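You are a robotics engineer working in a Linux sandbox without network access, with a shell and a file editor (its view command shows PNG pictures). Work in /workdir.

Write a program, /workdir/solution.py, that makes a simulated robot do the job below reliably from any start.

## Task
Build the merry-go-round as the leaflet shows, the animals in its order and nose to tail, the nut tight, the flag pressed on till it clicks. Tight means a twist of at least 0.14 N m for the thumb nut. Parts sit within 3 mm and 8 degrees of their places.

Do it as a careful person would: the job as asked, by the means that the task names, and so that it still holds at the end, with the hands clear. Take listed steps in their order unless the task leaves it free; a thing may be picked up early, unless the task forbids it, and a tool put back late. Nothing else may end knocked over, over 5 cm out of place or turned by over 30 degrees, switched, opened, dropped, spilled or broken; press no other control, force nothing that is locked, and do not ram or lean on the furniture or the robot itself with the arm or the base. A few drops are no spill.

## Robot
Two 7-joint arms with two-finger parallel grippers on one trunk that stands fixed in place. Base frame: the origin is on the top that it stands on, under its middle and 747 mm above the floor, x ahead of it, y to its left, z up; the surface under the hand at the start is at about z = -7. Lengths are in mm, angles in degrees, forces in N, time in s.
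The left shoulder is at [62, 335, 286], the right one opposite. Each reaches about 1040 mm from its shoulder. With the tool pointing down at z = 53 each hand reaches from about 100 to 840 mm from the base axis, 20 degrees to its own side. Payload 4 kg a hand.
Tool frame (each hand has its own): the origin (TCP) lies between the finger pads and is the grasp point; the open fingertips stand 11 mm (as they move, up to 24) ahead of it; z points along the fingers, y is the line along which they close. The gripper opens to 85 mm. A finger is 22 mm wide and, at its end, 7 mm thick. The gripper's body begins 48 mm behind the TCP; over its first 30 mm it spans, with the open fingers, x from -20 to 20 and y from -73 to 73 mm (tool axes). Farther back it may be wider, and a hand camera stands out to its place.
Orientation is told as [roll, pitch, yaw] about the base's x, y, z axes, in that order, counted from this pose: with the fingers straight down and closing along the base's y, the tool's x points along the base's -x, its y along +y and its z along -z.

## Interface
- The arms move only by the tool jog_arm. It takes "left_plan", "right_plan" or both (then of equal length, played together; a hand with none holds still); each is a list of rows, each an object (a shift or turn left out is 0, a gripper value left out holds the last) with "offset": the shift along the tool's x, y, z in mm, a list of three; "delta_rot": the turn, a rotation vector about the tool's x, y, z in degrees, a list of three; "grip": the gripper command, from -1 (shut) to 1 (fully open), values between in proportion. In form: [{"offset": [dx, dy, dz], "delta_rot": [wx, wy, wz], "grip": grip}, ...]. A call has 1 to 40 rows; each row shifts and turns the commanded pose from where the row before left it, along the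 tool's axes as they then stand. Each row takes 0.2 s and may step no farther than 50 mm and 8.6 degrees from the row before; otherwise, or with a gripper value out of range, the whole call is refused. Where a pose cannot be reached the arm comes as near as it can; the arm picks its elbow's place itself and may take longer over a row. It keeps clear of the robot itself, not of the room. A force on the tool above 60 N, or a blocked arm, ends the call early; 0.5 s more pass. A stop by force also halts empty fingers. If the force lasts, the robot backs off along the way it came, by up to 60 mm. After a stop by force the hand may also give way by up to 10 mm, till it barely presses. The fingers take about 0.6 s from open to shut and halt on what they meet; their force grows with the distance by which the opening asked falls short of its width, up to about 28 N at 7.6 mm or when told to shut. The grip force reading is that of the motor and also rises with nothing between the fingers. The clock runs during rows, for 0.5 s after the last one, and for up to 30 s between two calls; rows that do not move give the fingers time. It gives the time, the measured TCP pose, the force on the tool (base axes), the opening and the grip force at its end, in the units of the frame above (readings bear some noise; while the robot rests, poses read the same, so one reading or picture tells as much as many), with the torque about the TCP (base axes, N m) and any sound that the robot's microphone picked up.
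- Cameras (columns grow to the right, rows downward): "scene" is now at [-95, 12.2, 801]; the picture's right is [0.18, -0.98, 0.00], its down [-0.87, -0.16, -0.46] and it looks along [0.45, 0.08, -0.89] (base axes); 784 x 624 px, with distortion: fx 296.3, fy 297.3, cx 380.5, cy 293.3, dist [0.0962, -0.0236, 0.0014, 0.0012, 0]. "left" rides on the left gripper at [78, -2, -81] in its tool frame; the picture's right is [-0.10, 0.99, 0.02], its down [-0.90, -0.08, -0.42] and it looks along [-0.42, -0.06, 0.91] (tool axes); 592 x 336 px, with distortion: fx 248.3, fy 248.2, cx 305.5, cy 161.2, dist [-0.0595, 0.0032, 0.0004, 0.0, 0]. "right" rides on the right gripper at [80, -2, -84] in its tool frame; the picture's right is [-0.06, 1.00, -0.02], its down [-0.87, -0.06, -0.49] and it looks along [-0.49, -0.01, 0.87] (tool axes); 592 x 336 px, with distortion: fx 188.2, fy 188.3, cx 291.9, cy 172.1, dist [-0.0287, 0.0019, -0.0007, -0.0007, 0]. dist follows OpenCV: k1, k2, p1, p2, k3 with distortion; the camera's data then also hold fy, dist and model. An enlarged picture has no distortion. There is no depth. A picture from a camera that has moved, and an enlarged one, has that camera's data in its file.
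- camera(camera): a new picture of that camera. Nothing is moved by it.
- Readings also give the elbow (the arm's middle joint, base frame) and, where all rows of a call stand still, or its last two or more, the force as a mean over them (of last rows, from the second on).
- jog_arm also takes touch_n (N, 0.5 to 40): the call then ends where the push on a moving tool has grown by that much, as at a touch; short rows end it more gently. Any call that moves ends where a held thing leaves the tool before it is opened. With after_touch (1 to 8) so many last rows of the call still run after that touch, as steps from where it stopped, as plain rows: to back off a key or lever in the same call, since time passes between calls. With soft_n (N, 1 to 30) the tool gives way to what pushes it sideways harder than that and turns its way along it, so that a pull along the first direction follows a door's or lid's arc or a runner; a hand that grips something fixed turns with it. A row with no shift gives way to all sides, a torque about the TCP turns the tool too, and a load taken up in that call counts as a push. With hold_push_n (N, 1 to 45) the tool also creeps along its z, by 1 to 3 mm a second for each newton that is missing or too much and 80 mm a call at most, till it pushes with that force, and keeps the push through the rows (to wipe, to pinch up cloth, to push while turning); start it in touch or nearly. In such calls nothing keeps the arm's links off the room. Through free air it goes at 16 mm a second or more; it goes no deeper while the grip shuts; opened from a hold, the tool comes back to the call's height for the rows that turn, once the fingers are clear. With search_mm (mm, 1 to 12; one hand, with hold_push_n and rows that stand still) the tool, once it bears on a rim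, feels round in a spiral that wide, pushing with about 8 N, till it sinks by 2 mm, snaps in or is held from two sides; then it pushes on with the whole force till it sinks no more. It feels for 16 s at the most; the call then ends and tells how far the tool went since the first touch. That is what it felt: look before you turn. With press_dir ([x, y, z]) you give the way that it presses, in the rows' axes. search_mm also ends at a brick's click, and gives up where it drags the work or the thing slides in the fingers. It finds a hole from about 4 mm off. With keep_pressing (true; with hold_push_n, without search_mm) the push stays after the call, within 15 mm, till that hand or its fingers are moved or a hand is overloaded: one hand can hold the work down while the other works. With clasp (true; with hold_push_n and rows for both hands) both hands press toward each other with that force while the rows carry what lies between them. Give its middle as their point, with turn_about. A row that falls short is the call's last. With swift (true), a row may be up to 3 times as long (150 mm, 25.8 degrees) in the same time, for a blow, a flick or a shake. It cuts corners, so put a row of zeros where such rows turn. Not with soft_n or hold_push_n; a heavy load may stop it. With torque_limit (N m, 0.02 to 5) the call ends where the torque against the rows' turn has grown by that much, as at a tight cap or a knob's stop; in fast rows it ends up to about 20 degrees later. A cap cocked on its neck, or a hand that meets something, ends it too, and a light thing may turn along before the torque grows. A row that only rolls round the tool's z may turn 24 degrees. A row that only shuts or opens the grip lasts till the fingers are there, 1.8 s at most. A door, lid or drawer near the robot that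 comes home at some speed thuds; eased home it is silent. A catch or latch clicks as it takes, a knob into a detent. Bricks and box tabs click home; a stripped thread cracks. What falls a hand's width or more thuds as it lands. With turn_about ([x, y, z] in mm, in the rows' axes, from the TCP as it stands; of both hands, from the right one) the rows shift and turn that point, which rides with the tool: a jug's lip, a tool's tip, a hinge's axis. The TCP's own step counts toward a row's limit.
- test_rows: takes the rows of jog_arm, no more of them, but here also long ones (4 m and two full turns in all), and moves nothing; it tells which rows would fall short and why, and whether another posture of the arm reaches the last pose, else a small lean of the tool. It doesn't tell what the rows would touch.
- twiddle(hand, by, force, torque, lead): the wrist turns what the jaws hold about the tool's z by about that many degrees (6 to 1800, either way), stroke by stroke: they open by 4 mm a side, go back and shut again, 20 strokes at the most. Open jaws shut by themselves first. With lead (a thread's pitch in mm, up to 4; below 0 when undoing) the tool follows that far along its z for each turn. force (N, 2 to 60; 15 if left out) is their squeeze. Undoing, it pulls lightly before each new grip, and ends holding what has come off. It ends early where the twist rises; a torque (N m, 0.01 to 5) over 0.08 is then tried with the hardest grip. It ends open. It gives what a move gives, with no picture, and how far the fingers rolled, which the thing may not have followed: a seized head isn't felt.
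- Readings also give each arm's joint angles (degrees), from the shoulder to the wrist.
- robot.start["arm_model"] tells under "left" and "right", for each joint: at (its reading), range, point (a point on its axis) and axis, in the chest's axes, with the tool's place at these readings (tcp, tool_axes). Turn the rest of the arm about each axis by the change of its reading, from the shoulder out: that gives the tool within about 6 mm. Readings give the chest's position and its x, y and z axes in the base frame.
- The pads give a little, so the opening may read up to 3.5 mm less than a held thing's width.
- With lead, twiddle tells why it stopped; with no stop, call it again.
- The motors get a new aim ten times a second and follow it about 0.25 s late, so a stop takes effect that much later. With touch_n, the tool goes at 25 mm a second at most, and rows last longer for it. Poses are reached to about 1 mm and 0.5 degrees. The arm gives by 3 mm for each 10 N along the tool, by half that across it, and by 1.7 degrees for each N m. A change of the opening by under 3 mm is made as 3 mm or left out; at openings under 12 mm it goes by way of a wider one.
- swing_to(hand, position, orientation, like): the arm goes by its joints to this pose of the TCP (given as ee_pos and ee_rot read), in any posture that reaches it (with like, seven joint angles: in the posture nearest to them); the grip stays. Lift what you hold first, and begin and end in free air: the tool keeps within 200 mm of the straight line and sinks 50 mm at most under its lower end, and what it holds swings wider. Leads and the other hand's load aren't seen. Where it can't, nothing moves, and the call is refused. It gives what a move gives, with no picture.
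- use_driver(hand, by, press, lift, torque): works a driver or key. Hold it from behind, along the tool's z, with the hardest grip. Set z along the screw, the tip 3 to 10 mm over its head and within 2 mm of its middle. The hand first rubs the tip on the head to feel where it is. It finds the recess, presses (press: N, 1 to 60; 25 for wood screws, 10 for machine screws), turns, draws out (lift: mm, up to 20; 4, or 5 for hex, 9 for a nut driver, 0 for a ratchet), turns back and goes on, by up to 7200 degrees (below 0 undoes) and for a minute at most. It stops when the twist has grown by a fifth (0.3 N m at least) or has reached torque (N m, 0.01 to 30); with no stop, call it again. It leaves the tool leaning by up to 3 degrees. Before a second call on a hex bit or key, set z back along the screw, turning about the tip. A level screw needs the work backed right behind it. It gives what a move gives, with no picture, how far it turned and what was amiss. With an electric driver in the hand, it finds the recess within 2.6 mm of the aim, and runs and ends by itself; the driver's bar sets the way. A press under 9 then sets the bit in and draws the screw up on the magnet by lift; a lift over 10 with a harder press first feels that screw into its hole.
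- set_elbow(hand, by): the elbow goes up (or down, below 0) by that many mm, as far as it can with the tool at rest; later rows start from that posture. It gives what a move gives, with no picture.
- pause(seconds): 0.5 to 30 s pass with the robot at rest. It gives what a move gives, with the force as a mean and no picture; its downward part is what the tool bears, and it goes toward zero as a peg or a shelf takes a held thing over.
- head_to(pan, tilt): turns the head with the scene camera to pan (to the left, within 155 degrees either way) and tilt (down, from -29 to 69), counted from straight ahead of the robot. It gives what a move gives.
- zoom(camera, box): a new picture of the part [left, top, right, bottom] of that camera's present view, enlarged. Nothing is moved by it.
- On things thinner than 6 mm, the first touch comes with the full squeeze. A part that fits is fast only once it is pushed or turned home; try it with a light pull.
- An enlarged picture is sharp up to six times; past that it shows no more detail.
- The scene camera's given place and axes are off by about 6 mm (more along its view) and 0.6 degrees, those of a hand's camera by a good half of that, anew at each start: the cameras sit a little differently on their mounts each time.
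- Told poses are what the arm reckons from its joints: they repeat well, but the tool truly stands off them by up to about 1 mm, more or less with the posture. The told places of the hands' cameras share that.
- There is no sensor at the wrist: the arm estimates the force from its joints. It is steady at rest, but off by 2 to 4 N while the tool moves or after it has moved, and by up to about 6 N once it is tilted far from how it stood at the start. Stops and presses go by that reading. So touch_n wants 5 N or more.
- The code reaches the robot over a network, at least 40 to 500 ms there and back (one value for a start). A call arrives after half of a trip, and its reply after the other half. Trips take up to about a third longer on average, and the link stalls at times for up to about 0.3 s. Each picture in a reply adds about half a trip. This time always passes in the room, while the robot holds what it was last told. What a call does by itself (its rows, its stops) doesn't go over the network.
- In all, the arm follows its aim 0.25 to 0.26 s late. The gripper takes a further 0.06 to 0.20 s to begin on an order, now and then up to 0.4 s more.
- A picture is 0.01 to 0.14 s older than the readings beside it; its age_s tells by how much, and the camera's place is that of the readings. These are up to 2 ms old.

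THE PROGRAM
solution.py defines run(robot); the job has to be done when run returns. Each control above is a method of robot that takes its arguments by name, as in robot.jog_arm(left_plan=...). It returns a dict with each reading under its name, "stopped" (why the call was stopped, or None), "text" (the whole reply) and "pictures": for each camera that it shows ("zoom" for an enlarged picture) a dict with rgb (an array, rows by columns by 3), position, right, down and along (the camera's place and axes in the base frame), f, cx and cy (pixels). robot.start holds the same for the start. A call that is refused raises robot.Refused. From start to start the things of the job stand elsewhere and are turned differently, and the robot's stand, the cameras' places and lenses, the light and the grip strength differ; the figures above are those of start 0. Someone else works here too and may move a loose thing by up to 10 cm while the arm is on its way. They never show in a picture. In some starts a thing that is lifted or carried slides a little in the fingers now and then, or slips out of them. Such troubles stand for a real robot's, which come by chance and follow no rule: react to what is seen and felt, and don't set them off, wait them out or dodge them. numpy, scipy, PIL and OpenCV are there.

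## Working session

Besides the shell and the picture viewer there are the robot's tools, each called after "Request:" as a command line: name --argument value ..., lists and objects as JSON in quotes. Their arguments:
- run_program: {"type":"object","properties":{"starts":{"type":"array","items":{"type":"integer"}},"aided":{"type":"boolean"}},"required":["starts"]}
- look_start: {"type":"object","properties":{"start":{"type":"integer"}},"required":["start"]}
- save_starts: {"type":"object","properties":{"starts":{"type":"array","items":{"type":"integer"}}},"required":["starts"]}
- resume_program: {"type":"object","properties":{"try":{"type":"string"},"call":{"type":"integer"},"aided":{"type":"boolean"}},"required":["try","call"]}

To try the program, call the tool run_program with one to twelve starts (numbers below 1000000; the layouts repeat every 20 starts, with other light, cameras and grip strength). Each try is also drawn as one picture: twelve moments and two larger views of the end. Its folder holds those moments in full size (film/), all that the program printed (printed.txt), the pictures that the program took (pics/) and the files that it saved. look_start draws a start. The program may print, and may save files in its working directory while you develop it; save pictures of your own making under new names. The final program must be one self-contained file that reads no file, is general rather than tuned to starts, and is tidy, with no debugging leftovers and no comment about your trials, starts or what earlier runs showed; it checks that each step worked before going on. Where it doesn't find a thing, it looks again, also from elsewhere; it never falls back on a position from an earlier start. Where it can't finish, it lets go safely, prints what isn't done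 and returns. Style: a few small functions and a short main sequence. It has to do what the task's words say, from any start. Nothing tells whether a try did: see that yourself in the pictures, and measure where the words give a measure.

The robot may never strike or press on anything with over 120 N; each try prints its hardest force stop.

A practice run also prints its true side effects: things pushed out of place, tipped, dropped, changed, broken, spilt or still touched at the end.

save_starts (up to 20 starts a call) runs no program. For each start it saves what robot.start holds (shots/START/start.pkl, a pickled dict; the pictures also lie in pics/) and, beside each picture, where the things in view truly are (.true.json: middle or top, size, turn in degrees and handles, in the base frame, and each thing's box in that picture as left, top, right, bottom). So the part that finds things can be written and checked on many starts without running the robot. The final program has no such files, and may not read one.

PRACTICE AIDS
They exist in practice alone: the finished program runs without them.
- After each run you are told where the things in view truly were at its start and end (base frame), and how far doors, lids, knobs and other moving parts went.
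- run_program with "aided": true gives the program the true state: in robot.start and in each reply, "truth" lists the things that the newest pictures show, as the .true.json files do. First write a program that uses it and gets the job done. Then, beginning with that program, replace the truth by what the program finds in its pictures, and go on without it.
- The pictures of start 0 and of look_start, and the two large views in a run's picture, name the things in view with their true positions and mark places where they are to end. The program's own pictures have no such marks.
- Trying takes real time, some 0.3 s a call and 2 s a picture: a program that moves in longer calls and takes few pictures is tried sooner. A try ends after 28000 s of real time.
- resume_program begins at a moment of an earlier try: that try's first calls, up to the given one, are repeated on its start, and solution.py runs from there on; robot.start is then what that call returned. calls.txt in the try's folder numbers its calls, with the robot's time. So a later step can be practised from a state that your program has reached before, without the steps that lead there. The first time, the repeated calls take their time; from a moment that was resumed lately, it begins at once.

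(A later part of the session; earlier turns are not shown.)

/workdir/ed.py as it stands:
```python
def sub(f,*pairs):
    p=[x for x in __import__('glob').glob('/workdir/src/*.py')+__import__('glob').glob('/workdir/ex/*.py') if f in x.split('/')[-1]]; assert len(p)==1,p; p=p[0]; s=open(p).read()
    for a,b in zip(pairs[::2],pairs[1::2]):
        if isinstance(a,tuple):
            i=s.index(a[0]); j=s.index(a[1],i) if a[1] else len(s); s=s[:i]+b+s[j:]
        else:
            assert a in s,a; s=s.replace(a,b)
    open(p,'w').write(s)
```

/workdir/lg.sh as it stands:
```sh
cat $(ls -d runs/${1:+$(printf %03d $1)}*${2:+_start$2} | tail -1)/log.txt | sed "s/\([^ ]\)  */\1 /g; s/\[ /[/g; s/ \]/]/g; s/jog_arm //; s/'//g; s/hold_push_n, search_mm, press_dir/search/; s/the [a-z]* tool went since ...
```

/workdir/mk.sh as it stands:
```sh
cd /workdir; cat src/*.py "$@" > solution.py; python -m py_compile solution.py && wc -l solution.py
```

Request:
resume_program --try "043_start37" --call 781 --aided true

```text
start 37: the program ran to its end; ended at 2138 s after 216 calls; force stops 0; side effects: none; picture: runs/044_start37/film.png
truly, at the start (base frame, mm): merry-go-round base middle [259.0, 101.0, 86.0], turned -84.0 degrees; round deck middle [274.0, 265.0, 22.0], turned 180.0 degrees; cone roof middle [252.0, 580.0, 22.0], turned -180.0 degrees; wooden horse middle [377.0, -119.0, 38.0], turned -175.0 degrees; wooden elephant middle [368.0, -43.0, 35.0], turned -173.0 degrees; wooden parrot middle [384.0, -194.0, 37.0], turned 5.0 degrees; wooden fish middle [393.0, -270.0, 36.0], turned -175.0 degrees; brass collar middle [191.0, -349.0, 4.0], turned 81.0 degrees; wooden column middle [310.0, -115.0, 38.0], turned 125.0 degrees; thumb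 nut middle [191.0, -69.0, 6.0], turned 163.0 degrees; wooden flag middle [325.0, -5.0, 14.0], turned 34.0 degrees; leaflet middle [552.0, 102.0, 132.0], turned -88.0 degrees; plywood rack middle [338.0, -160.0, 7.0], turned -85.0 degrees; yellow t-shirt middle [520.0, 527.0, 35.0], its own corners (two of the hem, then the upper outer ends) [[599.0, 538.0, 4.0], [528.0, 524.0, 4.0], [463.0, 620.0, 4.0], [582.0, 455.0, 4.0]], the middle of its top edge [435.0, 542.0, 8.0], 20% lying open; plastic tub middle [523.0, 536.0, 42.0], turned -85.0 degrees; plywood board middle [302.0, 395.0, 3.0], turned -85.0 degrees
truly, at the end (base frame, mm): merry-go-round base middle [259.0, 101.0, 86.0], turned -84.0 degrees; round deck middle [259.0, 100.0, 47.0], turned -117.0 degrees; cone roof middle [259.0, 101.0, 127.0], turned 125.0 degrees; wooden horse middle [210.0, 124.0, 66.0], turned -117.0 degrees; wooden elephant middle [237.0, 51.0, 63.0], turned -27.0 degrees; wooden parrot middle [306.0, 75.0, 65.0], turned 64.0 degrees; wooden fish middle [283.0, 148.0, 64.0], turned 153.0 degrees; thumb nut middle [259.0, 101.0, 152.0], turned 117.0 degrees; wooden flag middle [254.0, 97.0, 187.0], turned -143.0 degrees; plywood rack middle [339.0, -161.0, 7.0], turned -85.0 degrees; plywood board middle [302.0, 394.0, 3.0], turned -85.0 degrees; yellow t-shirt middle [520.0, 527.0, 35.0], its own corners (two of the hem, then the upper outer ends) [[599.0, 538.0, 4.0], [528.0, 524.0, 4.0], [463.0, 620.0, 4.0], [582.0, 455.0, 4.0]], the middle of its top edge [435.0, 542.0, 8.0], 20% lying open; plastic tub middle [523.0, 536.0, 42.0], turned -85.0 degrees; printed napkin middle [602.0, -277.0, 32.0], its own corners [[637.0, -251.0, 6.0], [624.0, -349.0, 13.0], [518.0, -235.0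, 43.0], [590.0, -194.0, -1.0]], 18% lying open; leaflet middle [552.0, 102.0, 132.0], turned -88.0 degrees
All done.
```

```bash
cd /workdir && bash lg.sh 44 37 | grep -v "#" | head -40; bash mk.sh; awk 'length>125' solution.py; grep -n "truth\|_wrap\|open(" solution.py | grep -v "\.open(\|def open" ; python -m pyflakes solution.py 2>/dev/null; head -30 solution.py
```

```text
1690 locate flag p1 0.74 [324.8 -5.4 14.5] y33 t71.8 err[-0.2 -0.4 0.5] y34 t72
1690 is_seated flag False [45.7 -90.7 -152.4 59.5 40.3 7.1]
1690 shove flag False (99, -1)
1690 shove flag False (99, -1)
1690 shove flag False (99, -1)
1738 glance flag True p2 0.00 d[0 0 0] y33.2
1747 shove flag True (-40, -29)
1764 locate flag p4 0.71 [330.1 -4.5 14.7] y32 t71.8 err[0.1 -0.5 0.7] y32 t72
1764 is_seated flag False [51.6 -89.1 -152.4 60.3 39.2 5.2]
1764 shove flag False (-139, 0)
1764 shove flag False (-139, 0)
1764 shove flag False (-139, 0)
1803 glance flag True p5 0.67 d[-0.5 0.2 -0] y32.1
1812 shove flag True (-59, -22)
1849 locate flag p12 0.74 [347.6 -3.7 14.6] y28 t72.0 err[0.6 -0.7 0.6] y29 t72
1849 is_seated flag False [70 -87.3 -152.4 61.4 37.6 2.5]
1849 shove flag False (119, 30)
1849 shove flag False (119, 30)
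1849 shove flag False (119, 30)
1849 shove flag False (119, 30)
1849 shove flag False (119, 30)
1891 glance flag True p13 0.00 d[0 0 0] y28.5
1899 shove flag True (-39, -22)
1913 locate flag p15 0.70 [352.8 -3.3 14.7] y27 t73.0 err[-0.2 -0.3 0.7] y26 t71
1913 is_seated flag False [76.1 -85.9 -152.4 63.3 36.4 -0.2]
1913 shove flag False (-140, 0)
1913 shove flag False (-140, 0)
1913 shove flag False (-140, 0)
1913 shove flag False (-140, 0)
1950 glance flag True p16 0.00 d[0 0 0] y27.0
1959 shove flag True (-39, -22)
1975 locate flag p18 0.69 [363.1 -4.3 15.2] y20 t70.5 err[0.1 -0.3 1.2] y19 t70
1975 is_seated flag False [88 -85.7 -152.5 62.6 32.5 -4.5]
1996 glance flag True p19 0.73 d[0 -0.1 -0.4] y20.9
2002 pick flag (115, 9) w19.3 [21.7 -6.1 11.3]
2009 glance rack True p20 0.96 d[0.8 -1 0] y5.2
2011 check_hold p21 own0.75 both0.74>0.74/2/10 fix0.97[1.9 3.4 1.2] d[0.3 0.5 0.7 -0.1 -0.1 -0.2] [327 -64 60.9] y91 t72.8 err[1 -0 0.9] y90 t73
2011 glance rack True p24 0.96 d[0 0.2 0] y5.5
2025 lower flag True (-174, 12) short -0.4
2028 place rack
1524 solution.py
"""Builds the merry-go-round from its leaflet.

Every thing has a small solid model. Colour tells where to look for it, its edges in enlarged
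pictures give its pose, and the same model keeps the hands clear of it.
Poses are 4 x 4 matrices; lengths are in mm, angles in degrees.
"""
from contextlib import contextmanager, suppress
from copy import copy
from functools import lru_cache
from itertools import product
from math import remainder
from operator import itemgetter

import cv2
import numpy as np
from numpy.linalg import inv, norm
from scipy.optimize import least_squares, linear_sum_assignment
from scipy.spatial.transform import Rotation


class Trouble(Exception):
    """A step did not work out."""


# ---------------------------------------------------------------- poses and arm kinematics

def shift(x=0.0, y=0.0, z=0.0):
    pose = np.eye(4)
    pose[:3, 3] = x, y, z
    return pose
```

```bash
cd /workdir && bash lg.sh 44 37 | grep "#" | head -12
```

```text
1744 #23 [touch_n] [286.5 -2.7 38.3] F [0.1 -0.8 2.2] w 0.0 
1746 #24 [touch_n] [301 -1 38.8] F [-2 -0.5 -0.6] w 0.0 : TOUCH
1808 #44 [touch_n] [289.5 1.1 38.5] F [-2.5 0 0.8] w 0.0 
1811 #45 [touch_n] [318.3 3.2 39.5] F [-1.2 -0.6 0.8] w 0.0 : TOUCH
1896 #76 [touch_n] [308.2 3.3 39.1] F [-1.5 0.3 1.7] w 0.0 
1898 #77 [touch_n] [323 4.2 39.2] F [-2.6 -1.3 0.5] w 0.0 : TOUCH
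1955 #95 [touch_n] [313.3 3.4 39.1] F [-0.1 -0.3 1.2] w 0.0 
1958 #96 [touch_n] [335.8 4.5 40] F [-1.4 -0.5 0.3] w 0.0 : TOUCH
2001 #114 [touch_n] [349.1 10.6 29.4] F [-2.6 -0.9 2] w 26.0 
2017 #129 [touch_n] [307 -73.2 72] F [-2.7 1 1.1] w 19.3 
2018 #130 [touch_n] [305.8 -72.6 69.9] F [-3.5 1.5 0.3] w 19.3 
2019 #131 [touch_n] [306.7 -73.5 66.8] F [-2.9 1 2.1] w 19.3 
```

```bash
cd /workdir && python - <<'EOF'
from ed import sub
sub('m_main',"for _ in range(10):","for _ in range(14):")
EOF
bash mk.sh; cp solution.py /tmp/sol_045.py
```

```text
1524 solution.py
```

Request:
run_program --starts '[57,58,59,60,61,62,63,64,65,66,67,68]'

```text
start 57: the program ran to its end; ended at 2120 s after 936 calls; force stops 0; side effects: none; picture: runs/045_start57/film.png
truly, at the start (base frame, mm): merry-go-round base middle [259.0, 101.0, 86.0], turned -84.0 degrees; round deck middle [274.0, 265.0, 22.0], turned 180.0 degrees; cone roof middle [252.0, 580.0, 22.0], turned -180.0 degrees; wooden horse middle [377.0, -119.0, 38.0], turned -175.0 degrees; wooden elephant middle [368.0, -43.0, 35.0], turned -173.0 degrees; wooden parrot middle [384.0, -194.0, 37.0], turned 5.0 degrees; wooden fish middle [393.0, -270.0, 36.0], turned -175.0 degrees; brass collar middle [191.0, -349.0, 4.0], turned 81.0 degrees; wooden column middle [310.0, -115.0, 38.0], turned 125.0 degrees; thumb nut middle [191.0, -69.0, 6.0], turned 163.0 degrees; wooden flag middle [325.0, -5.0, 14.0], turned 34.0 degrees; plywood board middle [302.0, 395.0, 3.0], turned -85.0 degrees; leaflet middle [552.0, 102.0, 132.0], turned -88.0 degrees; yellow t-shirt middle [520.0, 527.0, 35.0], its own corners (two of the hem, then the upper outer ends) [[599.0, 538.0, 4.0], [528.0,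 524.0, 4.0], [463.0, 620.0, 4.0], [582.0, 455.0, 4.0]], the middle of its top edge [435.0, 542.0, 8.0], 20% lying open; plastic tub middle [523.0, 536.0, 42.0], turned -85.0 degrees; plywood rack middle [338.0, -160.0, 7.0], turned -85.0 degrees
truly, at the end (base frame, mm): merry-go-round base middle [259.0, 101.0, 86.0], turned -84.0 degrees; round deck middle [259.0, 100.0, 47.0], turned -114.0 degrees; cone roof middle [259.0, 100.0, 127.0], turned -160.0 degrees; wooden elephant middle [239.0, 50.0, 63.0], turned -24.0 degrees; wooden parrot middle [308.0, 77.0, 65.0], turned 66.0 degrees; thumb nut middle [259.0, 101.0, 152.0], turned 107.0 degrees; wooden flag middle [255.0, 96.0, 187.0], turned -137.0 degrees; plywood rack middle [339.0, -161.0, 7.0], turned -85.0 degrees; plywood board middle [302.0, 395.0, 3.0], turned -85.0 degrees; yellow t-shirt middle [520.0, 527.0, 35.0], its own corners (two of the hem, then the upper outer ends) [[599.0, 538.0, 4.0], [528.0, 524.0, 4.0], [463.0, 620.0, 4.0], [582.0, 455.0, 4.0]], the middle of its top edge [435.0, 542.0, 8.0], 20% lying open; plastic tub middle [523.0, 536.0, 42.0], turned -85.0 degrees; printed napkin middle [602.0, -277.0, 32.0], its own corners [[637.0, -251.0, 6.0], [624.0, -349.0, 13.0], [518.0, -235.0, 43.0], [590.0, -194.0, -1.0]], 18% lying open; leaflet middle [552.0, 102.0, 132.0], turned -88.0 degrees
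All done.

start 58: the program ran to its end; ended at 2084 s after 855 calls; force stops 0; side effects: none; picture: runs/045_start58/film.png
truly, at the start (base frame, mm): merry-go-round base middle [270.0, 47.0, 69.0], turned -91.0 degrees; round deck middle [382.0, 241.0, 13.0], turned -92.0 degrees; cone roof middle [350.0, 405.0, 15.0], turned -13.0 degrees; wooden horse middle [338.0, -231.0, 26.0], turned 3.0 degrees; wooden elephant middle [323.0, -96.0, 23.0], turned -175.0 degrees; wooden parrot middle [344.0, -299.0, 25.0], turned -175.0 degrees; wooden fish middle [331.0, -164.0, 25.0], turned -175.0 degrees; brass collar middle [232.0, -176.0, 10.0], turned -71.0 degrees; wooden column middle [264.0, -165.0, 26.0], turned -76.0 degrees; thumb nut middle [121.0, -139.0, -3.0], turned 12.0 degrees; wooden flag middle [396.0, -391.0, -2.0], turned 44.0 degrees; printed napkin middle [540.0, -394.0, 24.0], its own corners [[579.0, -375.0, -1.0], [546.0, -468.0, 5.0], [466.0, -335.0, 36.0], [545.0, -309.0, -9.0]], 18% lying open; leaflet middle [572.0, 10.0, 124.0], turned -98.0 degrees; plywood rack middle [296.0, -201.0, -2.0], turned -85.0 degrees; plywood board middle [374.0, 324.0, -5.0], turned -88.0 degrees; yellow t-shirt middle [625.0, 410.0, 27.0], its own corners (two of the hem, then the upper outer ends) [[704.0, 405.0, -3.0], [632.0, 405.0, -3.0], [588.0, 513.0, -3.0], [670.0, 327.0, -3.0]], the middle of its top edge [544.0, 443.0, 0.0], 20% lying open
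truly, at the end (base frame, mm): merry-go-round base middle [270.0, 47.0, 69.0], turned -91.0 degrees; round deck middle [270.0, 46.0, 34.0], turned -122.0 degrees; cone roof middle [350.0, 405.0, 15.0], turned -13.0 degrees; wooden horse middle [311.0, 21.0, 51.0], turned 57.0 degrees; wooden elephant middle [178.0, -61.0, -4.0], turned 65.0 degrees; wooden parrot middle [344.0, -301.0, 25.0], turned -175.0 degrees; wooden fish middle [332.0, -165.0, 25.0], turned -175.0 degrees; wooden column middle [265.0, -166.0, 26.0], turned -77.0 degrees; thumb nut middle [121.0, -139.0, -3.0], turned 12.0 degrees; wooden flag middle [396.0, -391.0, -2.0], turned 44.0 degrees; plywood board middle [374.0, 324.0, -5.0], turned -88.0 degrees; plywood rack middle [296.0, -202.0, -2.0], turned -85.0 degrees; printed napkin middle [540.0, -394.0, 24.0], its own corners [[579.0, -375.0, -1.0], [546.0, -468.0, 5.0], [466.0, -335.0, 36.0], [545.0, -309.0, -9.0]], 18% lying open; yellow t-shirt middle [625.0, 410.0, 27.0], its own corners (two of the hem, then the upper outer ends) [[704.0, 405.0, -3.0], [632.0, 405.0, -3.0], [588.0, 513.0, -3.0], [670.0, 327.0, -3.0]], the middle of its top edge [544.0, 443.0, 0.0], 20% lying open; plastic tub middle [629.0, 419.0, 40.0], turned -97.0 degrees; leaflet middle [572.0, 10.0, 124.0], turned -98.0 degrees
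Trying again: the deck slipped out of the fingers.
Trying again: the deck slipped out of the fingers.
Trying again: the elephant slipped out of the fingers.
Trying again: the elephant is no longer where it was.
Trying again: the elephant cannot be taken as it lies.
Not done: mount elephant, mount parrot, mount fish, mount column, mount horse, mount elephant, mount parrot, mount fish, mount roof, mount nut, tighten nut, mount flag, press flag

start 59: the program ran to its end; ended at 2386 s after 1069 calls; force stops 0; side effects: none; picture: runs/045_start59/film.png
truly, at the start (base frame, mm): merry-go-round base middle [258.0, -72.0, 72.0], turned -89.0 degrees; round deck middle [325.0, 136.0, 18.0], turned 116.0 degrees; cone roof middle [342.0, 349.0, 20.0], turned 179.0 degrees; wooden horse middle [320.0, -473.0, 30.0], turned -5.0 degrees; wooden elephant middle [344.0, -279.0, 28.0], turned 172.0 degrees; wooden parrot middle [338.0, -344.0, 29.0], turned 172.0 degrees; wooden fish middle [329.0, -409.0, 29.0], turned 172.0 degrees; brass collar middle [267.0, -200.0, 2.0], turned 5.0 degrees; wooden column middle [276.0, -319.0, 30.0], turned -8.0 degrees; thumb nut middle [334.0, -231.0, 3.0], turned -23.0 degrees; wooden flag middle [177.0, -212.0, 3.0], turned -151.0 degrees; printed napkin middle [524.0, -525.0, 30.0], its own corners [[563.0, -505.0, 4.0], [531.0, -599.0, 10.0], [450.0, -467.0, 41.0], [528.0, -440.0, -3.0]], 18% lying open; leaflet middle [536.0, -113.0, 129.0], turned -95.0 degrees; plywood rack middle [296.0, -371.0, 3.0], turned -98.0 degrees; plywood board middle [367.0, 195.0, 1.0], turned -97.0 degrees
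truly, at the end (base frame, mm): merry-go-round base middle [258.0, -72.0, 72.0], turned -89.0 degrees; round deck middle [259.0, -72.0, 38.0], turned 90.0 degrees; cone roof middle [258.0, -73.0, 107.0], turned -177.0 degrees; wooden horse middle [259.0, -119.0, 55.0], turned 0.0 degrees; wooden elephant middle [306.0, -71.0, 52.0], turned 90.0 degrees; wooden parrot middle [260.0, -26.0, 54.0], turned 179.0 degrees; wooden fish middle [212.0, -71.0, 53.0], turned -90.0 degrees; brass collar middle [259.0, -73.0, 20.0], turned -38.0 degrees; wooden column middle [259.0, -72.0, 72.0], turned 140.0 degrees; thumb nut middle [258.0, -72.0, 129.0], turned 1.0 degrees; wooden flag middle [253.0, -74.0, 159.0], turned -162.0 degrees; plywood board middle [367.0, 195.0, 1.0], turned -97.0 degrees; plywood rack middle [296.0, -371.0, 3.0], turned -98.0 degrees; printed napkin middle [524.0, -525.0, 30.0], its own corners [[563.0, -505.0, 4.0], [531.0, -599.0, 10.0], [450.0, -467.0, 41.0], [528.0, -440.0, -3.0]], 18% lying open; yellow t-shirt middle [600.0, 280.0, 33.0], its own corners (two of the hem, then the upper outer ends) [[680.0, 276.0, 2.0], [607.0, 275.0, 2.0], [562.0, 383.0, 2.0], [647.0, 198.0, 2.0]], the middle of its top edge [519.0, 312.0, 6.0], 20% lying open; plastic tub middle [604.0, 289.0, 44.0], turned -96.0 degrees
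Trying again: the elephant cannot be taken as it lies.
Trying again: the column slipped out of the fingers.
All done.

start 60: the program ran to its end; ended at 1723 s after 852 calls; force stops 0; side effects: none; picture: runs/045_start60/film.png
truly, at the start (base frame, mm): merry-go-round base middle [280.0, 15.0, 70.0], turned -97.0 degrees; round deck middle [336.0, 220.0, 14.0], turned -119.0 degrees; cone roof middle [217.0, 384.0, 14.0], turned 86.0 degrees; wooden horse middle [354.0, -213.0, 27.0], turned -166.0 degrees; wooden elephant middle [388.0, -343.0, 24.0], turned 14.0 degrees; wooden parrot middle [337.0, -148.0, 26.0], turned 14.0 degrees; wooden fish middle [370.0, -278.0, 26.0], turned -166.0 degrees; brass collar middle [233.0, -339.0, -3.0], turned 114.0 degrees; wooden column middle [274.0, -202.0, 27.0], turned 136.0 degrees; thumb nut middle [384.0, -117.0, -1.0], turned 167.0 degrees; wooden flag middle [459.0, -226.0, -1.0], turned 67.0 degrees; leaflet middle [581.0, -15.0, 125.0], turned -91.0 degrees; plywood rack middle [325.0, -255.0, -1.0], turned -76.0 degrees; plywood board middle [334.0, 300.0, -4.0], turned -84.0 degrees; printed napkin middle [594.0, -407.0, 25.0], its own corners [[632.0, -385.0, 0.0], [607.0, -481.0, 6.0], [516.0, -355.0, 37.0], [592.0, -323.0, -7.0]], 18% lying open
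truly, at the end (base frame, mm): merry-go-round base middle [280.0, 14.0, 70.0], turned -97.0 degrees; round deck middle [280.0, 14.0, 35.0], turned -24.0 degrees; cone roof middle [280.0, 14.0, 106.0], turned 96.0 degrees; wooden horse middle [236.0, 33.0, 52.0], turned -114.0 degrees; wooden elephant middle [263.0, -31.0, 49.0], turned -24.0 degrees; wooden parrot middle [324.0, -6.0, 51.0], turned 67.0 degrees; wooden fish middle [299.0, 58.0, 51.0], turned 157.0 degrees; brass collar middle [280.0, 14.0, 17.0], turned 46.0 degrees; wooden column middle [279.0, 15.0, 69.0], turned 136.0 degrees; thumb nut middle [280.0, 14.0, 128.0], turned -18.0 degrees; wooden flag middle [274.0, 13.0, 159.0], turned -161.0 degrees; plywood board middle [334.0, 300.0, -4.0], turned -84.0 degrees; plywood rack middle [325.0, -255.0, -1.0], turned -76.0 degrees; yellow t-shirt middle [609.0, 401.0, 28.0], its own corners (two of the hem, then the upper outer ends) [[688.0, 403.0, -2.0], [616.0, 397.0, -2.0], [563.0, 501.0, -2.0], [661.0, 322.0, -2.0]], the middle of its top edge [526.0, 426.0, 2.0], 20% lying open; printed napkin middle [594.0, -407.0, 25.0], its own corners [[632.0, -385.0, 0.0], [607.0, -481.0, 6.0], [516.0, -355.0, 37.0], [592.0, -323.0, -7.0]], 18% lying open; plastic tub middle [612.0, 410.0, 38.0], turned -92.0 degrees
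All done.

start 61: the program ran to its end; ended at 1813 s after 889 calls; force stops 0; side effects: none; picture: runs/045_start61/film.png
truly, at the start (base frame, mm): merry-go-round base middle [249.0, 9.0, 72.0], turned -79.0 degrees; round deck middle [253.0, 415.0, 17.0], turned 91.0 degrees; cone roof middle [294.0, 241.0, 19.0], turned -74.0 degrees; wooden horse middle [405.0, -361.0, 30.0], turned 12.0 degrees; wooden elephant middle [358.0, -167.0, 27.0], turned -168.0 degrees; wooden parrot middle [374.0, -232.0, 29.0], turned 17.0 degrees; wooden fish middle [390.0, -296.0, 29.0], turned 12.0 degrees; brass collar middle [399.0, -52.0, 1.0], turned -87.0 degrees; wooden column middle [281.0, -262.0, 30.0], turned 58.0 degrees; thumb nut middle [371.0, 1.0, 2.0], turned 116.0 degrees; leaflet middle [549.0, 18.0, 129.0], turned -85.0 degrees; printed napkin middle [612.0, -362.0, 29.0], its own corners [[646.0, -335.0, 4.0], [636.0, -433.0, 10.0], [526.0, -323.0, 40.0], [597.0, -279.0, -4.0]], 18% lying open; plywood rack middle [345.0, -272.0, 3.0], turned -78.0 degrees; plywood board middle [288.0, 307.0, 0.0], turned -81.0 degrees
truly, at the end (base frame, mm): merry-go-round base middle [249.0, 9.0, 72.0], turned -79.0 degrees; round deck middle [248.0, 9.0, 38.0], turned 175.0 degrees; cone roof middle [249.0, 9.0, 108.0], turned -75.0 degrees; wooden horse middle [252.0, 57.0, 55.0], turned 175.0 degrees; wooden elephant middle [201.0, 11.0, 52.0], turned -94.0 degrees; wooden parrot middle [244.0, -38.0, 54.0], turned -4.0 degrees; wooden fish middle [295.0, 5.0, 53.0], turned 85.0 degrees; brass collar middle [249.0, 9.0, 20.0], turned 137.0 degrees; wooden column middle [249.0, 9.0, 72.0], turned 47.0 degrees; thumb nut middle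 [249.0, 9.0, 130.0], turned 95.0 degrees; wooden flag middle [251.0, 4.0, 161.0], turned -67.0 degrees; plywood rack middle [345.0, -272.0, 3.0], turned -78.0 degrees; plywood board middle [288.0, 307.0, 0.0], turned -81.0 degrees; yellow t-shirt middle [503.0, 439.0, 32.0], its own corners (two of the hem, then the upper outer ends) [[581.0, 453.0, 1.0], [511.0, 436.0, 1.0], [443.0, 530.0, 1.0], [567.0, 369.0, 1.0]], the middle of its top edge [417.0, 451.0, 5.0], 20% lying open; plastic tub middle [505.0, 448.0, 40.0], turned -83.0 degrees; printed napkin middle [612.0, -362.0, 29.0], its own corners [[646.0, -335.0, 4.0], [636.0, -433.0, 10.0], [526.0, -323.0, 40.0], [597.0, -279.0, -4.0]], 18% lying open
All done.

start 62: the program ran to its end; ended at 1905 s after 913 calls; force stops 0; side effects: none; picture: runs/045_start62/film.png
truly, at the start (base frame, mm): merry-go-round base middle [263.0, -149.0, 74.0], turned -85.0 degrees; round deck middle [291.0, 57.0, 18.0], turned -149.0 degrees; cone roof middle [258.0, 238.0, 20.0], turned 25.0 degrees; wooden horse middle [364.0, -415.0, 31.0], turned 178.0 degrees; wooden elephant middle [365.0, -280.0, 28.0], turned 180.0 degrees; wooden parrot middle [362.0, -483.0, 30.0], turned 178.0 degrees; wooden fish middle [365.0, -348.0, 30.0], turned 178.0 degrees; brass collar middle [121.0, -263.0, 1.0], turned 1.0 degrees; wooden column middle [275.0, -324.0, 31.0], turned 100.0 degrees; thumb nut middle [57.0, -428.0, 3.0], turned 122.0 degrees; wooden flag middle [413.0, -383.0, 3.0], turned -3.0 degrees; leaflet middle [539.0, -147.0, 129.0], turned -87.0 degrees; plywood rack middle [326.0, -380.0, 3.0], turned -92.0 degrees; printed napkin middle [572.0, -541.0, 29.0], its own corners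 [[608.0, -517.0, 4.0], [591.0, -614.0, 10.0], [490.0, -495.0, 41.0], [564.0, -457.0, -3.0]], 18% lying open; yellow t-shirt middle [528.0, 266.0, 33.0], its own corners (two of the hem, then the upper outer ends) [[607.0, 273.0, 2.0], [536.0, 262.0, 2.0], [475.0, 362.0, 2.0], [586.0, 191.0, 2.0]], the middle of its top edge [444.0, 285.0, 6.0], 20% lying open; plywood board middle [309.0, 130.0, 1.0], turned -83.0 degrees
truly, at the end (base frame, mm): merry-go-round base middle [263.0, -149.0, 74.0], turned -85.0 degrees; round deck middle [263.0, -149.0, 39.0], turned 8.0 degrees; cone roof middle [264.0, -149.0, 110.0], turned 33.0 degrees; wooden horse middle [270.0, -197.0, 56.0], turned 7.0 degrees; wooden elephant middle [311.0, -141.0, 53.0], turned 98.0 degrees; wooden parrot middle [258.0, -102.0, 55.0], turned -172.0 degrees; wooden fish middle [216.0, -155.0, 55.0], turned -82.0 degrees; thumb nut middle [263.0, -149.0, 133.0], turned -143.0 degrees; wooden flag middle [257.0, -150.0, 164.0], turned -168.0 degrees; plywood rack middle [325.0, -387.0, 3.0], turned -92.0 degrees; plywood board middle [309.0, 130.0, 1.0], turned -83.0 degrees; yellow t-shirt middle [528.0, 266.0, 33.0], its own corners (two of the hem, then the upper outer ends) [[607.0, 273.0, 2.0], [536.0, 262.0, 2.0], [475.0, 362.0, 2.0], [586.0, 191.0, 2.0]], the middle of its top edge [444.0, 285.0, 6.0], 20% lying open; plastic tub middle [531.0, 275.0, 45.0], turned -88.0 degrees; printed napkin middle [572.0, -541.0, 29.0], its own corners [[608.0, -517.0, 4.0], [591.0, -614.0, 10.0], [490.0, -495.0, 41.0], [564.0, -457.0, -3.0]], 18% lying open; leaflet middle [539.0, -147.0, 129.0], turned -87.0 degrees
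All done.

start 63: the program ran to its end; ended at 2447 s after 1063 calls; force stops 0; side effects: none; picture: runs/045_start63/film.png
truly, at the start (base frame, mm): merry-go-round base middle [239.0, 60.0, 66.0], turned -92.0 degrees; round deck middle [305.0, 442.0, 13.0], turned 15.0 degrees; cone roof middle [300.0, 289.0, 15.0], turned 61.0 degrees; wooden horse middle [322.0, -193.0, 25.0], turned 172.0 degrees; wooden elephant middle [329.0, -129.0, 22.0], turned 172.0 degrees; wooden parrot middle [314.0, -257.0, 24.0], turned 170.0 degrees; wooden fish middle [305.0, -321.0, 24.0], turned 172.0 degrees; brass collar middle [70.0, -138.0, -3.0], turned 116.0 degrees; wooden column middle [247.0, -197.0, 25.0], turned -86.0 degrees; thumb nut middle [370.0, -256.0, -2.0], turned -9.0 degrees; wooden flag middle [254.0, -373.0, -2.0], turned -26.0 degrees; printed napkin middle [519.0, -368.0, 25.0], its own corners [[557.0, -347.0, -1.0], [529.0, -442.0, 6.0], [442.0, -313.0, 36.0], [519.0, -283.0, -8.0]], 18% lying open; leaflet middle [525.0, 41.0, 125.0], turned -97.0 degrees; plywood rack middle [281.0, -220.0, -2.0], turned -98.0 degrees
truly, at the end (base frame, mm): merry-go-round base middle [239.0, 60.0, 66.0], turned -92.0 degrees; round deck middle [238.0, 59.0, 33.0], turned 163.0 degrees; cone roof middle [238.0, 60.0, 101.0], turned 63.0 degrees; wooden elephant middle [226.0, 15.0, 46.0], turned -17.0 degrees; wooden parrot middle [282.0, 44.0, 48.0], turned 72.0 degrees; thumb nut middle [239.0, 60.0, 123.0], turned -66.0 degrees; wooden flag middle [236.0, 55.0, 152.0], turned -122.0 degrees; plywood board middle [312.0, 374.0, -4.0], turned -80.0 degrees; plywood rack middle [281.0, -221.0, -2.0], turned -98.0 degrees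; printed napkin middle [519.0, -368.0, 25.0], its own corners [[557.0, -347.0, -1.0], [529.0, -442.0, 6.0], [442.0, -313.0, 36.0], [519.0, -283.0, -8.0]], 18% lying open; yellow t-shirt middle [562.0, 439.0, 28.0], its own corners (two of the hem, then the upper outer ends) [[642.0, 438.0, -3.0], [569.0, 435.0, -3.0], [520.0, 541.0, -3.0], [612.0, 359.0, -3.0]], the middle of its top edge [480.0, 468.0, 1.0], 20% lying open; plastic tub middle [566.0, 448.0, 37.0], turned -94.0 degrees; leaflet middle [525.0, 41.0, 125.0], turned -97.0 degrees
All done.

start 64: the program ran to its end; ended at 1781 s after 836 calls; force stops 0; side effects: none; picture: runs/045_start64/film.png
truly, at the start (base frame, mm): merry-go-round base middle [284.0, 5.0, 85.0], turned -92.0 degrees; round deck middle [306.0, 183.0, 21.0], turned -23.0 degrees; cone roof middle [275.0, 370.0, 23.0], turned 40.0 degrees; wooden horse middle [390.0, -270.0, 37.0], turned -173.0 degrees; wooden elephant middle [401.0, -344.0, 34.0], turned 7.0 degrees; wooden parrot middle [371.0, -121.0, 36.0], turned 7.0 degrees; wooden fish middle [381.0, -196.0, 36.0], turned -173.0 degrees; brass collar middle [218.0, -226.0, 4.0], turned 136.0 degrees; wooden column middle [303.0, -190.0, 37.0], turned 160.0 degrees; thumb nut middle [289.0, -128.0, 21.0], turned -133.0 degrees; wooden flag middle [473.0, -186.0, 6.0], turned 94.0 degrees; leaflet middle [557.0, 23.0, 131.0], turned -80.0 degrees; printed napkin middle [607.0, -384.0, 32.0], its own corners [[642.0, -358.0, 6.0], [628.0, -456.0, 12.0], [524.0, -341.0, 43.0], [595.0, -301.0, -1.0]], 18% lying open; plywood rack middle [343.0, -238.0, 6.0], turned -83.0 degrees; plywood board middle [287.0, 271.0, 3.0], turned -84.0 degrees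; yellow t-shirt middle [532.0, 420.0, 34.0], its own corners (two of the hem, then the upper outer ends) [[611.0, 431.0, 4.0], [539.0, 417.0, 4.0], [475.0, 514.0, 4.0], [593.0, 348.0, 4.0]], the middle of its top edge [447.0, 436.0, 8.0], 20% lying open
truly, at the end (base frame, mm): merry-go-round base middle [284.0, 5.0, 85.0], turned -92.0 degrees; round deck middle [283.0, 5.0, 46.0], turned 60.0 degrees; cone roof middle [284.0, 5.0, 125.0], turned 35.0 degrees; wooden horse middle [237.0, 30.0, 65.0], turned -120.0 degrees; wooden elephant middle [259.0, -43.0, 62.0], turned -30.0 degrees; wooden parrot middle [329.0, -24.0, 64.0], turned 60.0 degrees; wooden fish middle [311.0, 51.0, 64.0], turned 150.0 degrees; wooden column middle [284.0, 4.0, 84.0], turned 159.0 degrees; thumb nut middle [284.0, 5.0, 150.0], turned -139.0 degrees; wooden flag middle [278.0, 2.0, 184.0], turned -159.0 degrees; plywood rack middle [343.0, -238.0, 6.0], turned -83.0 degrees; plywood board middle [287.0, 271.0, 3.0], turned -84.0 degrees; yellow t-shirt middle [532.0, 420.0, 34.0], its own corners (two of the hem, then the upper outer ends) [[611.0, 431.0, 4.0], [539.0, 417.0, 4.0], [475.0, 514.0, 4.0], [593.0, 348.0, 4.0]], the middle of its top edge [447.0, 436.0, 8.0], 20% lying open; plastic tub middle [534.0, 430.0, 41.0], turned -86.0 degrees; printed napkin middle [607.0, -384.0, 32.0], its own corners [[642.0, -358.0, 6.0], [628.0, -456.0, 12.0], [524.0, -341.0, 43.0], [595.0, -301.0, -1.0]], 18% lying open; leaflet middle [557.0, 23.0, 131.0], turned -80.0 degrees
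All done.

start 65: the program ran to its end; ended at 1943 s after 855 calls; force stops 0; side effects: none; picture: runs/045_start65/film.png
truly, at the start (base frame, mm): merry-go-round base middle [285.0, 83.0, 73.0], turned -81.0 degrees; round deck middle [343.0, 481.0, 16.0], turned -55.0 degrees; cone roof middle [323.0, 279.0, 18.0], turned 138.0 degrees; wooden horse middle [379.0, -227.0, 30.0], turned 167.0 degrees; wooden elephant middle [405.0, -95.0, 27.0], turned 171.0 degrees; wooden parrot middle [394.0, -161.0, 28.0], turned 168.0 degrees; wooden fish middle [363.0, -293.0, 28.0], turned -13.0 degrees; wooden column middle [327.0, -152.0, 30.0], turned 123.0 degrees; thumb nut middle [407.0, 103.0, 1.0], turned -89.0 degrees; wooden flag middle [378.0, -295.0, 15.0], turned -156.0 degrees; printed napkin middle [599.0, -316.0, 28.0], its own corners [[637.0, -294.0, 2.0], [613.0, -390.0, 8.0], [521.0, -265.0, 39.0], [596.0, -232.0, -5.0]], 18% lying open; leaflet middle [592.0, 61.0, 127.0], turned -97.0 degrees; plywood rack middle [348.0, -186.0, 2.0], turned -103.0 degrees; plywood board middle [366.0, 369.0, -1.0], turned -96.0 degrees
truly, at the end (base frame, mm): merry-go-round base middle [285.0, 82.0, 73.0], turned -81.0 degrees; round deck middle [285.0, 83.0, 37.0], turned -117.0 degrees; cone roof middle [285.0, 82.0, 109.0], turned 137.0 degrees; wooden horse middle [328.0, 61.0, 55.0], turned 63.0 degrees; wooden elephant middle [304.0, 127.0, 52.0], turned 153.0 degrees; wooden parrot middle [242.0, 105.0, 54.0], turned -117.0 degrees; wooden fish middle [263.0, 40.0, 53.0], turned -27.0 degrees; wooden column middle [285.0, 82.0, 72.0], turned 118.0 degrees; thumb nut middle [285.0, 82.0, 131.0], turned -150.0 degrees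; wooden flag middle [279.0, 82.0, 162.0], turned -179.0 degrees; plywood board middle [366.0, 370.0, -1.0], turned -96.0 degrees; plywood rack middle [348.0, -186.0, 2.0], turned -102.0 degrees; printed napkin middle [599.0, -316.0, 28.0], its own corners [[637.0, -294.0, 2.0], [613.0, -390.0, 8.0], [521.0, -265.0, 39.0], [596.0, -232.0, -5.0]], 18% lying open; yellow t-shirt middle [609.0, 492.0, 31.0], its own corners (two of the hem, then the upper outer ends) [[688.0, 494.0, 1.0], [616.0, 488.0, 0.0], [562.0, 591.0, 0.0], [662.0, 414.0, 0.0]], the middle of its top edge [526.0, 517.0, 4.0], 20% lying open; plastic tub middle [612.0, 501.0, 43.0], turned -92.0 degrees; leaflet middle [592.0, 61.0, 127.0], turned -97.0 degrees
All done.

start 66: the program ran to its end; ended at 1902 s after 936 calls; force stops 0; side effects: none; picture: runs/045_start66/film.png
truly, at the start (base frame, mm): merry-go-round base middle [195.0, 123.0, 68.0], turned -95.0 degrees; round deck middle [195.0, 480.0, 12.0], turned 85.0 degrees; cone roof middle [219.0, 315.0, 14.0], turned 155.0 degrees; wooden horse middle [323.0, -145.0, 25.0], turned -177.0 degrees; wooden elephant middle [329.0, -212.0, 23.0], turned 4.0 degrees; wooden parrot middle [314.0, -12.0, 24.0], turned 4.0 degrees; wooden fish middle [319.0, -78.0, 24.0], turned 7.0 degrees; brass collar middle [168.0, -299.0, -4.0], turned -74.0 degrees; wooden column middle [243.0, -102.0, 25.0], turned 91.0 degrees; thumb nut middle [312.0, 59.0, -3.0], turned 10.0 degrees; wooden flag middle [152.0, -192.0, 3.0], turned 104.0 degrees; leaflet middle [492.0, 124.0, 124.0], turned -81.0 degrees; printed napkin middle [529.0, -268.0, 24.0], its own corners [[565.0, -242.0, -1.0], [549.0, -340.0, 5.0], [447.0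, -223.0, 35.0], [519.0, -184.0, -9.0]], 18% lying open; plywood rack middle [283.0, -114.0, -2.0], turned -87.0 degrees
truly, at the end (base frame, mm): merry-go-round base middle [195.0, 123.0, 68.0], turned -95.0 degrees; round deck middle [194.0, 123.0, 33.0], turned -25.0 degrees; cone roof middle [219.0, 315.0, 14.0], turned 155.0 degrees; wooden horse middle [174.0, 80.0, 50.0], turned -25.0 degrees; wooden elephant middle [226.0, 137.0, 43.0], turned 39.0 degrees; wooden parrot middle [314.0, -12.0, 24.0], turned 3.0 degrees; wooden fish middle [319.0, -78.0, 24.0], turned 7.0 degrees; brass collar middle [195.0, 124.0, 15.0], turned 23.0 degrees; wooden column middle [243.0, -102.0, 25.0], turned 91.0 degrees; thumb nut middle [312.0, 59.0, -3.0], turned 10.0 degrees; wooden flag middle [152.0, -192.0, 3.0], turned 104.0 degrees; plywood rack middle [283.0, -114.0, -2.0], turned -87.0 degrees; plywood board middle [242.0, 411.0, -5.0], turned -83.0 degrees; yellow t-shirt middle [473.0, 539.0, 27.0], its own corners (two of the hem, then the upper outer ends) [[552.0, 548.0, -3.0], [481.0, 535.0, -3.0], [419.0, 634.0, -4.0], [532.0, 465.0, -4.0]], the middle of its top edge [388.0, 557.0, 0.0], 20% lying open; plastic tub middle [476.0, 548.0, 38.0], turned -87.0 degrees; printed napkin middle [529.0, -266.0, 18.0], its own corners [[564.0, -240.0, -3.0], [547.0, -339.0, 3.0], [452.0, -222.0, 8.0], [541.0, -197.0, -7.0]], 20% lying open
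Trying again: the elephant slipped out of the fingers.
Trying again: the elephant cannot be taken as it lies.
Trying again: the elephant cannot be taken as it lies.
Trying again: the elephant cannot be taken as it lies.
Trying again: the elephant cannot be taken as it lies.
Trying again: the elephant cannot be taken as it lies.
Trying again: the elephant cannot be taken as it lies.
Trying again: the elephant cannot be taken as it lies.
Trying again: the elephant cannot be taken as it lies.
Not done: mount elephant, mount parrot, mount fish, mount column, mount horse, mount elephant, mount parrot, mount fish, mount roof, mount nut, tighten nut, mount flag, press flag

start 67: the program ran to its end; ended at 2005 s after 902 calls; force stops 0; side effects: none; picture: runs/045_start67/film.png
truly, at the start (base frame, mm): merry-go-round base middle [270.0, -86.0, 75.0], turned -106.0 degrees; round deck middle [301.0, 130.0, 20.0], turned 2.0 degrees; cone roof middle [283.0, 360.0, 22.0], turned -35.0 degrees; wooden horse middle [359.0, -295.0, 33.0], turned 174.0 degrees; wooden elephant middle [364.0, -228.0, 30.0], turned 174.0 degrees; wooden parrot middle [347.0, -429.0, 31.0], turned 174.0 degrees; wooden fish middle [353.0, -362.0, 31.0], turned 174.0 degrees; brass collar middle [368.0, -120.0, 3.0], turned -15.0 degrees; wooden column middle [299.0, -280.0, 33.0], turned 125.0 degrees; thumb nut middle [401.0, -525.0, 4.0], turned -57.0 degrees; wooden flag middle [220.0, -416.0, 4.0], turned -45.0 degrees; leaflet middle [563.0, -80.0, 131.0], turned -95.0 degrees; printed napkin middle [549.0, -488.0, 31.0], its own corners [[588.0, -468.0, 5.0], [557.0, -562.0, 12.0], [474.0, -431.0, 42.0], [552.0, -403.0, -2.0]], 18% lying open; plywood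 rack middle [318.0, -325.0, 5.0], turned -96.0 degrees; plywood board middle [348.0, 229.0, 2.0], turned -100.0 degrees; yellow t-shirt middle [613.0, 318.0, 34.0], its own corners (two of the hem, then the upper outer ends) [[693.0, 315.0, 4.0], [620.0, 314.0, 4.0], [574.0, 420.0, 3.0], [661.0, 236.0, 3.0]], the middle of its top edge [532.0, 349.0, 7.0], 20% lying open
truly, at the end (base frame, mm): merry-go-round base middle [270.0, -86.0, 75.0], turned -106.0 degrees; round deck middle [270.0, -86.0, 40.0], turned 76.0 degrees; cone roof middle [270.0, -86.0, 111.0], turned -15.0 degrees; wooden horse middle [223.0, -75.0, 57.0], turned -104.0 degrees; wooden elephant middle [261.0, -134.0, 55.0], turned -13.0 degrees; wooden parrot middle [316.0, -98.0, 56.0], turned 76.0 degrees; thumb nut middle [270.0, -86.0, 134.0], turned -149.0 degrees; wooden flag middle [264.0, -87.0, 165.0], turned -176.0 degrees; plywood board middle [348.0, 229.0, 2.0], turned -100.0 degrees; plywood rack middle [318.0, -325.0, 5.0], turned -96.0 degrees; printed napkin middle [549.0, -488.0, 31.0], its own corners [[588.0, -468.0, 5.0], [557.0, -562.0, 12.0], [474.0, -431.0, 42.0], [552.0, -403.0, -2.0]], 18% lying open; yellow t-shirt middle [613.0, 318.0, 34.0], its own corners (two of the hem, then the upper outer ends) [[693.0, 315.0, 4.0], [620.0, 314.0, 4.0], [574.0, 420.0, 3.0], [661.0, 236.0, 3.0]], the middle of its top edge [532.0, 349.0, 7.0], 20% lying open; plastic tub middle [617.0, 327.0, 45.0], turned -95.0 degrees; leaflet middle [563.0, -80.0, 131.0], turned -95.0 degrees
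All done.

start 68: the program ran to its end; ended at 2365 s after 1105 calls; force stops 0; side effects: none; picture: runs/045_start68/film.png
truly, at the start (base frame, mm): merry-go-round base middle [267.0, -17.0, 82.0], turned -83.0 degrees; round deck middle [311.0, 179.0, 21.0], turned 75.0 degrees; cone roof middle [298.0, 363.0, 23.0], turned -161.0 degrees; wooden horse middle [404.0, -201.0, 36.0], turned -168.0 degrees; wooden elephant middle [436.0, -343.0, 32.0], turned 12.0 degrees; wooden parrot middle [388.0, -130.0, 34.0], turned 12.0 degrees; wooden fish middle [419.0, -272.0, 34.0], turned -168.0 degrees; brass collar middle [393.0, -446.0, 3.0], turned 106.0 degrees; wooden column middle [314.0, -210.0, 36.0], turned 160.0 degrees; thumb nut middle [310.0, -431.0, 5.0], turned 108.0 degrees; wooden flag middle [221.0, -190.0, 5.0], turned -133.0 degrees; leaflet middle [546.0, 35.0, 131.0], turned -83.0 degrees; plywood rack middle [371.0, -245.0, 5.0], turned -78.0 degrees; printed napkin middle [621.0, -376.0, 31.0], its own corners [[655.0, -348.0, 6.0], [645.0, -447.0, 12.0], [536.0, -336.0, 43.0], [606.0, -293.0, -2.0]], 18% lying open; plywood board middle [291.0, 267.0, 2.0], turned -80.0 degrees; yellow t-shirt middle [514.0, 426.0, 34.0], its own corners (two of the hem, then the upper outer ends) [[593.0, 439.0, 4.0], [522.0, 423.0, 4.0], [454.0, 517.0, 4.0], [578.0, 356.0, 4.0]], the middle of its top edge [428.0, 438.0, 7.0], 20% lying open
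truly, at the end (base frame, mm): merry-go-round base middle [267.0, -17.0, 82.0], turned -83.0 degrees; round deck middle [267.0, -17.0, 44.0], turned -146.0 degrees; cone roof middle [267.0, -17.0, 121.0], turned -153.0 degrees; wooden horse middle [237.0, 26.0, 63.0], turned -146.0 degrees; wooden elephant middle [225.0, -48.0, 59.0], turned -56.0 degrees; wooden parrot middle [295.0, -60.0, 61.0], turned 34.0 degrees; wooden fish middle [310.0, 12.0, 61.0], turned 124.0 degrees; wooden column middle [267.0, -17.0, 81.0], turned 147.0 degrees; thumb nut middle [267.0, -17.0, 145.0], turned 55.0 degrees; wooden flag middle [269.0, -11.0, 178.0], turned 69.0 degrees; plywood rack middle [371.0, -245.0, 6.0], turned -78.0 degrees; plywood board middle [291.0, 266.0, 2.0], turned -80.0 degrees; yellow t-shirt middle [514.0, 426.0, 34.0], its own corners (two of the hem, then the upper outer ends) [[593.0, 439.0, 4.0], [522.0, 423.0, 4.0], [454.0, 517.0, 4.0], [578.0, 356.0, 4.0]], the middle of its top edge [428.0, 438.0, 7.0], 20% lying open; plastic tub middle [516.0, 435.0, 46.0], turned -83.0 degrees; printed napkin middle [621.0, -376.0, 31.0], its own corners [[655.0, -348.0, 6.0], [645.0, -447.0, 12.0], [536.0, -336.0, 43.0], [606.0, -293.0, -2.0]], 18% lying open; leaflet middle [546.0, 35.0, 131.0], turned -83.0 degrees
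Trying again: the right hand has no clear way.
Trying again: the parrot slipped out of the fingers.
Trying again: the flag slipped out of the fingers.
All done.
```

```bash
cd /workdir; cp solution.py sol_045_clean.py; ls runs/045_start66/pics | tail -3; ls runs/045_start66/pics | wc -l; ls runs/045_start58/pics | wc -l; cat raw.py; cat mont.py | head -20
```

```text
984_zoom.png
985_zoom.json
985_zoom.png
464
438
import glob,sys,cv2
from mont import mont
ims=[]; cols=int(sys.argv[1])
for a in sys.argv[2:]:
    if ':' in a:
        r,s=a.split(':'); F=sorted(glob.glob(f'/workdir/runs/{int(r):03d}_start{s}/pics/*zoom*.png'),key=lambda f:int(f.split('/')[-1].split('_')[0])); continue
    im=cv2.imread(F[int(a)])[::-1,::-1].copy(); cv2.putText(im,a,(3,20),0,.7,(0,0,255),2); ims.append(im)
mont(ims,'v/a.png',cols,min(592,1260//cols))
import sys,cv2,numpy as np,os
def mont(files,out,cols=2,w=None,label=True):
    ims=[cv2.imread(f) if isinstance(f,str) else f.copy() for f in files]
    if w: ims=[cv2.resize(i,(w,int(i.shape[0]*w/i.shape[1])),interpolation=cv2.INTER_AREA) for i in ims]
    H=max(i.shape[0] for i in ims);W=max(i.shape[1] for i in ims)
    o=np.zeros((H*((len(ims)+cols-1)//cols),W*cols,3),np.uint8)
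    for k,i in enumerate(ims):
        if label and isinstance(files[k],str): cv2.putText(i,os.path.basename(files[k])[:-4],(3,14),0,0.5,(0,0,255),1)
        o[k//cols*H:k//cols*H+i.shape[0],k%cols*W:k%cols*W+i.shape[1]]=i
    cv2.imwrite(out,o)
if __name__=='__main__':
    mont(sys.argv[4:],sys.argv[1],int(sys.argv[2]),int(sys.argv[3]) or None)
```

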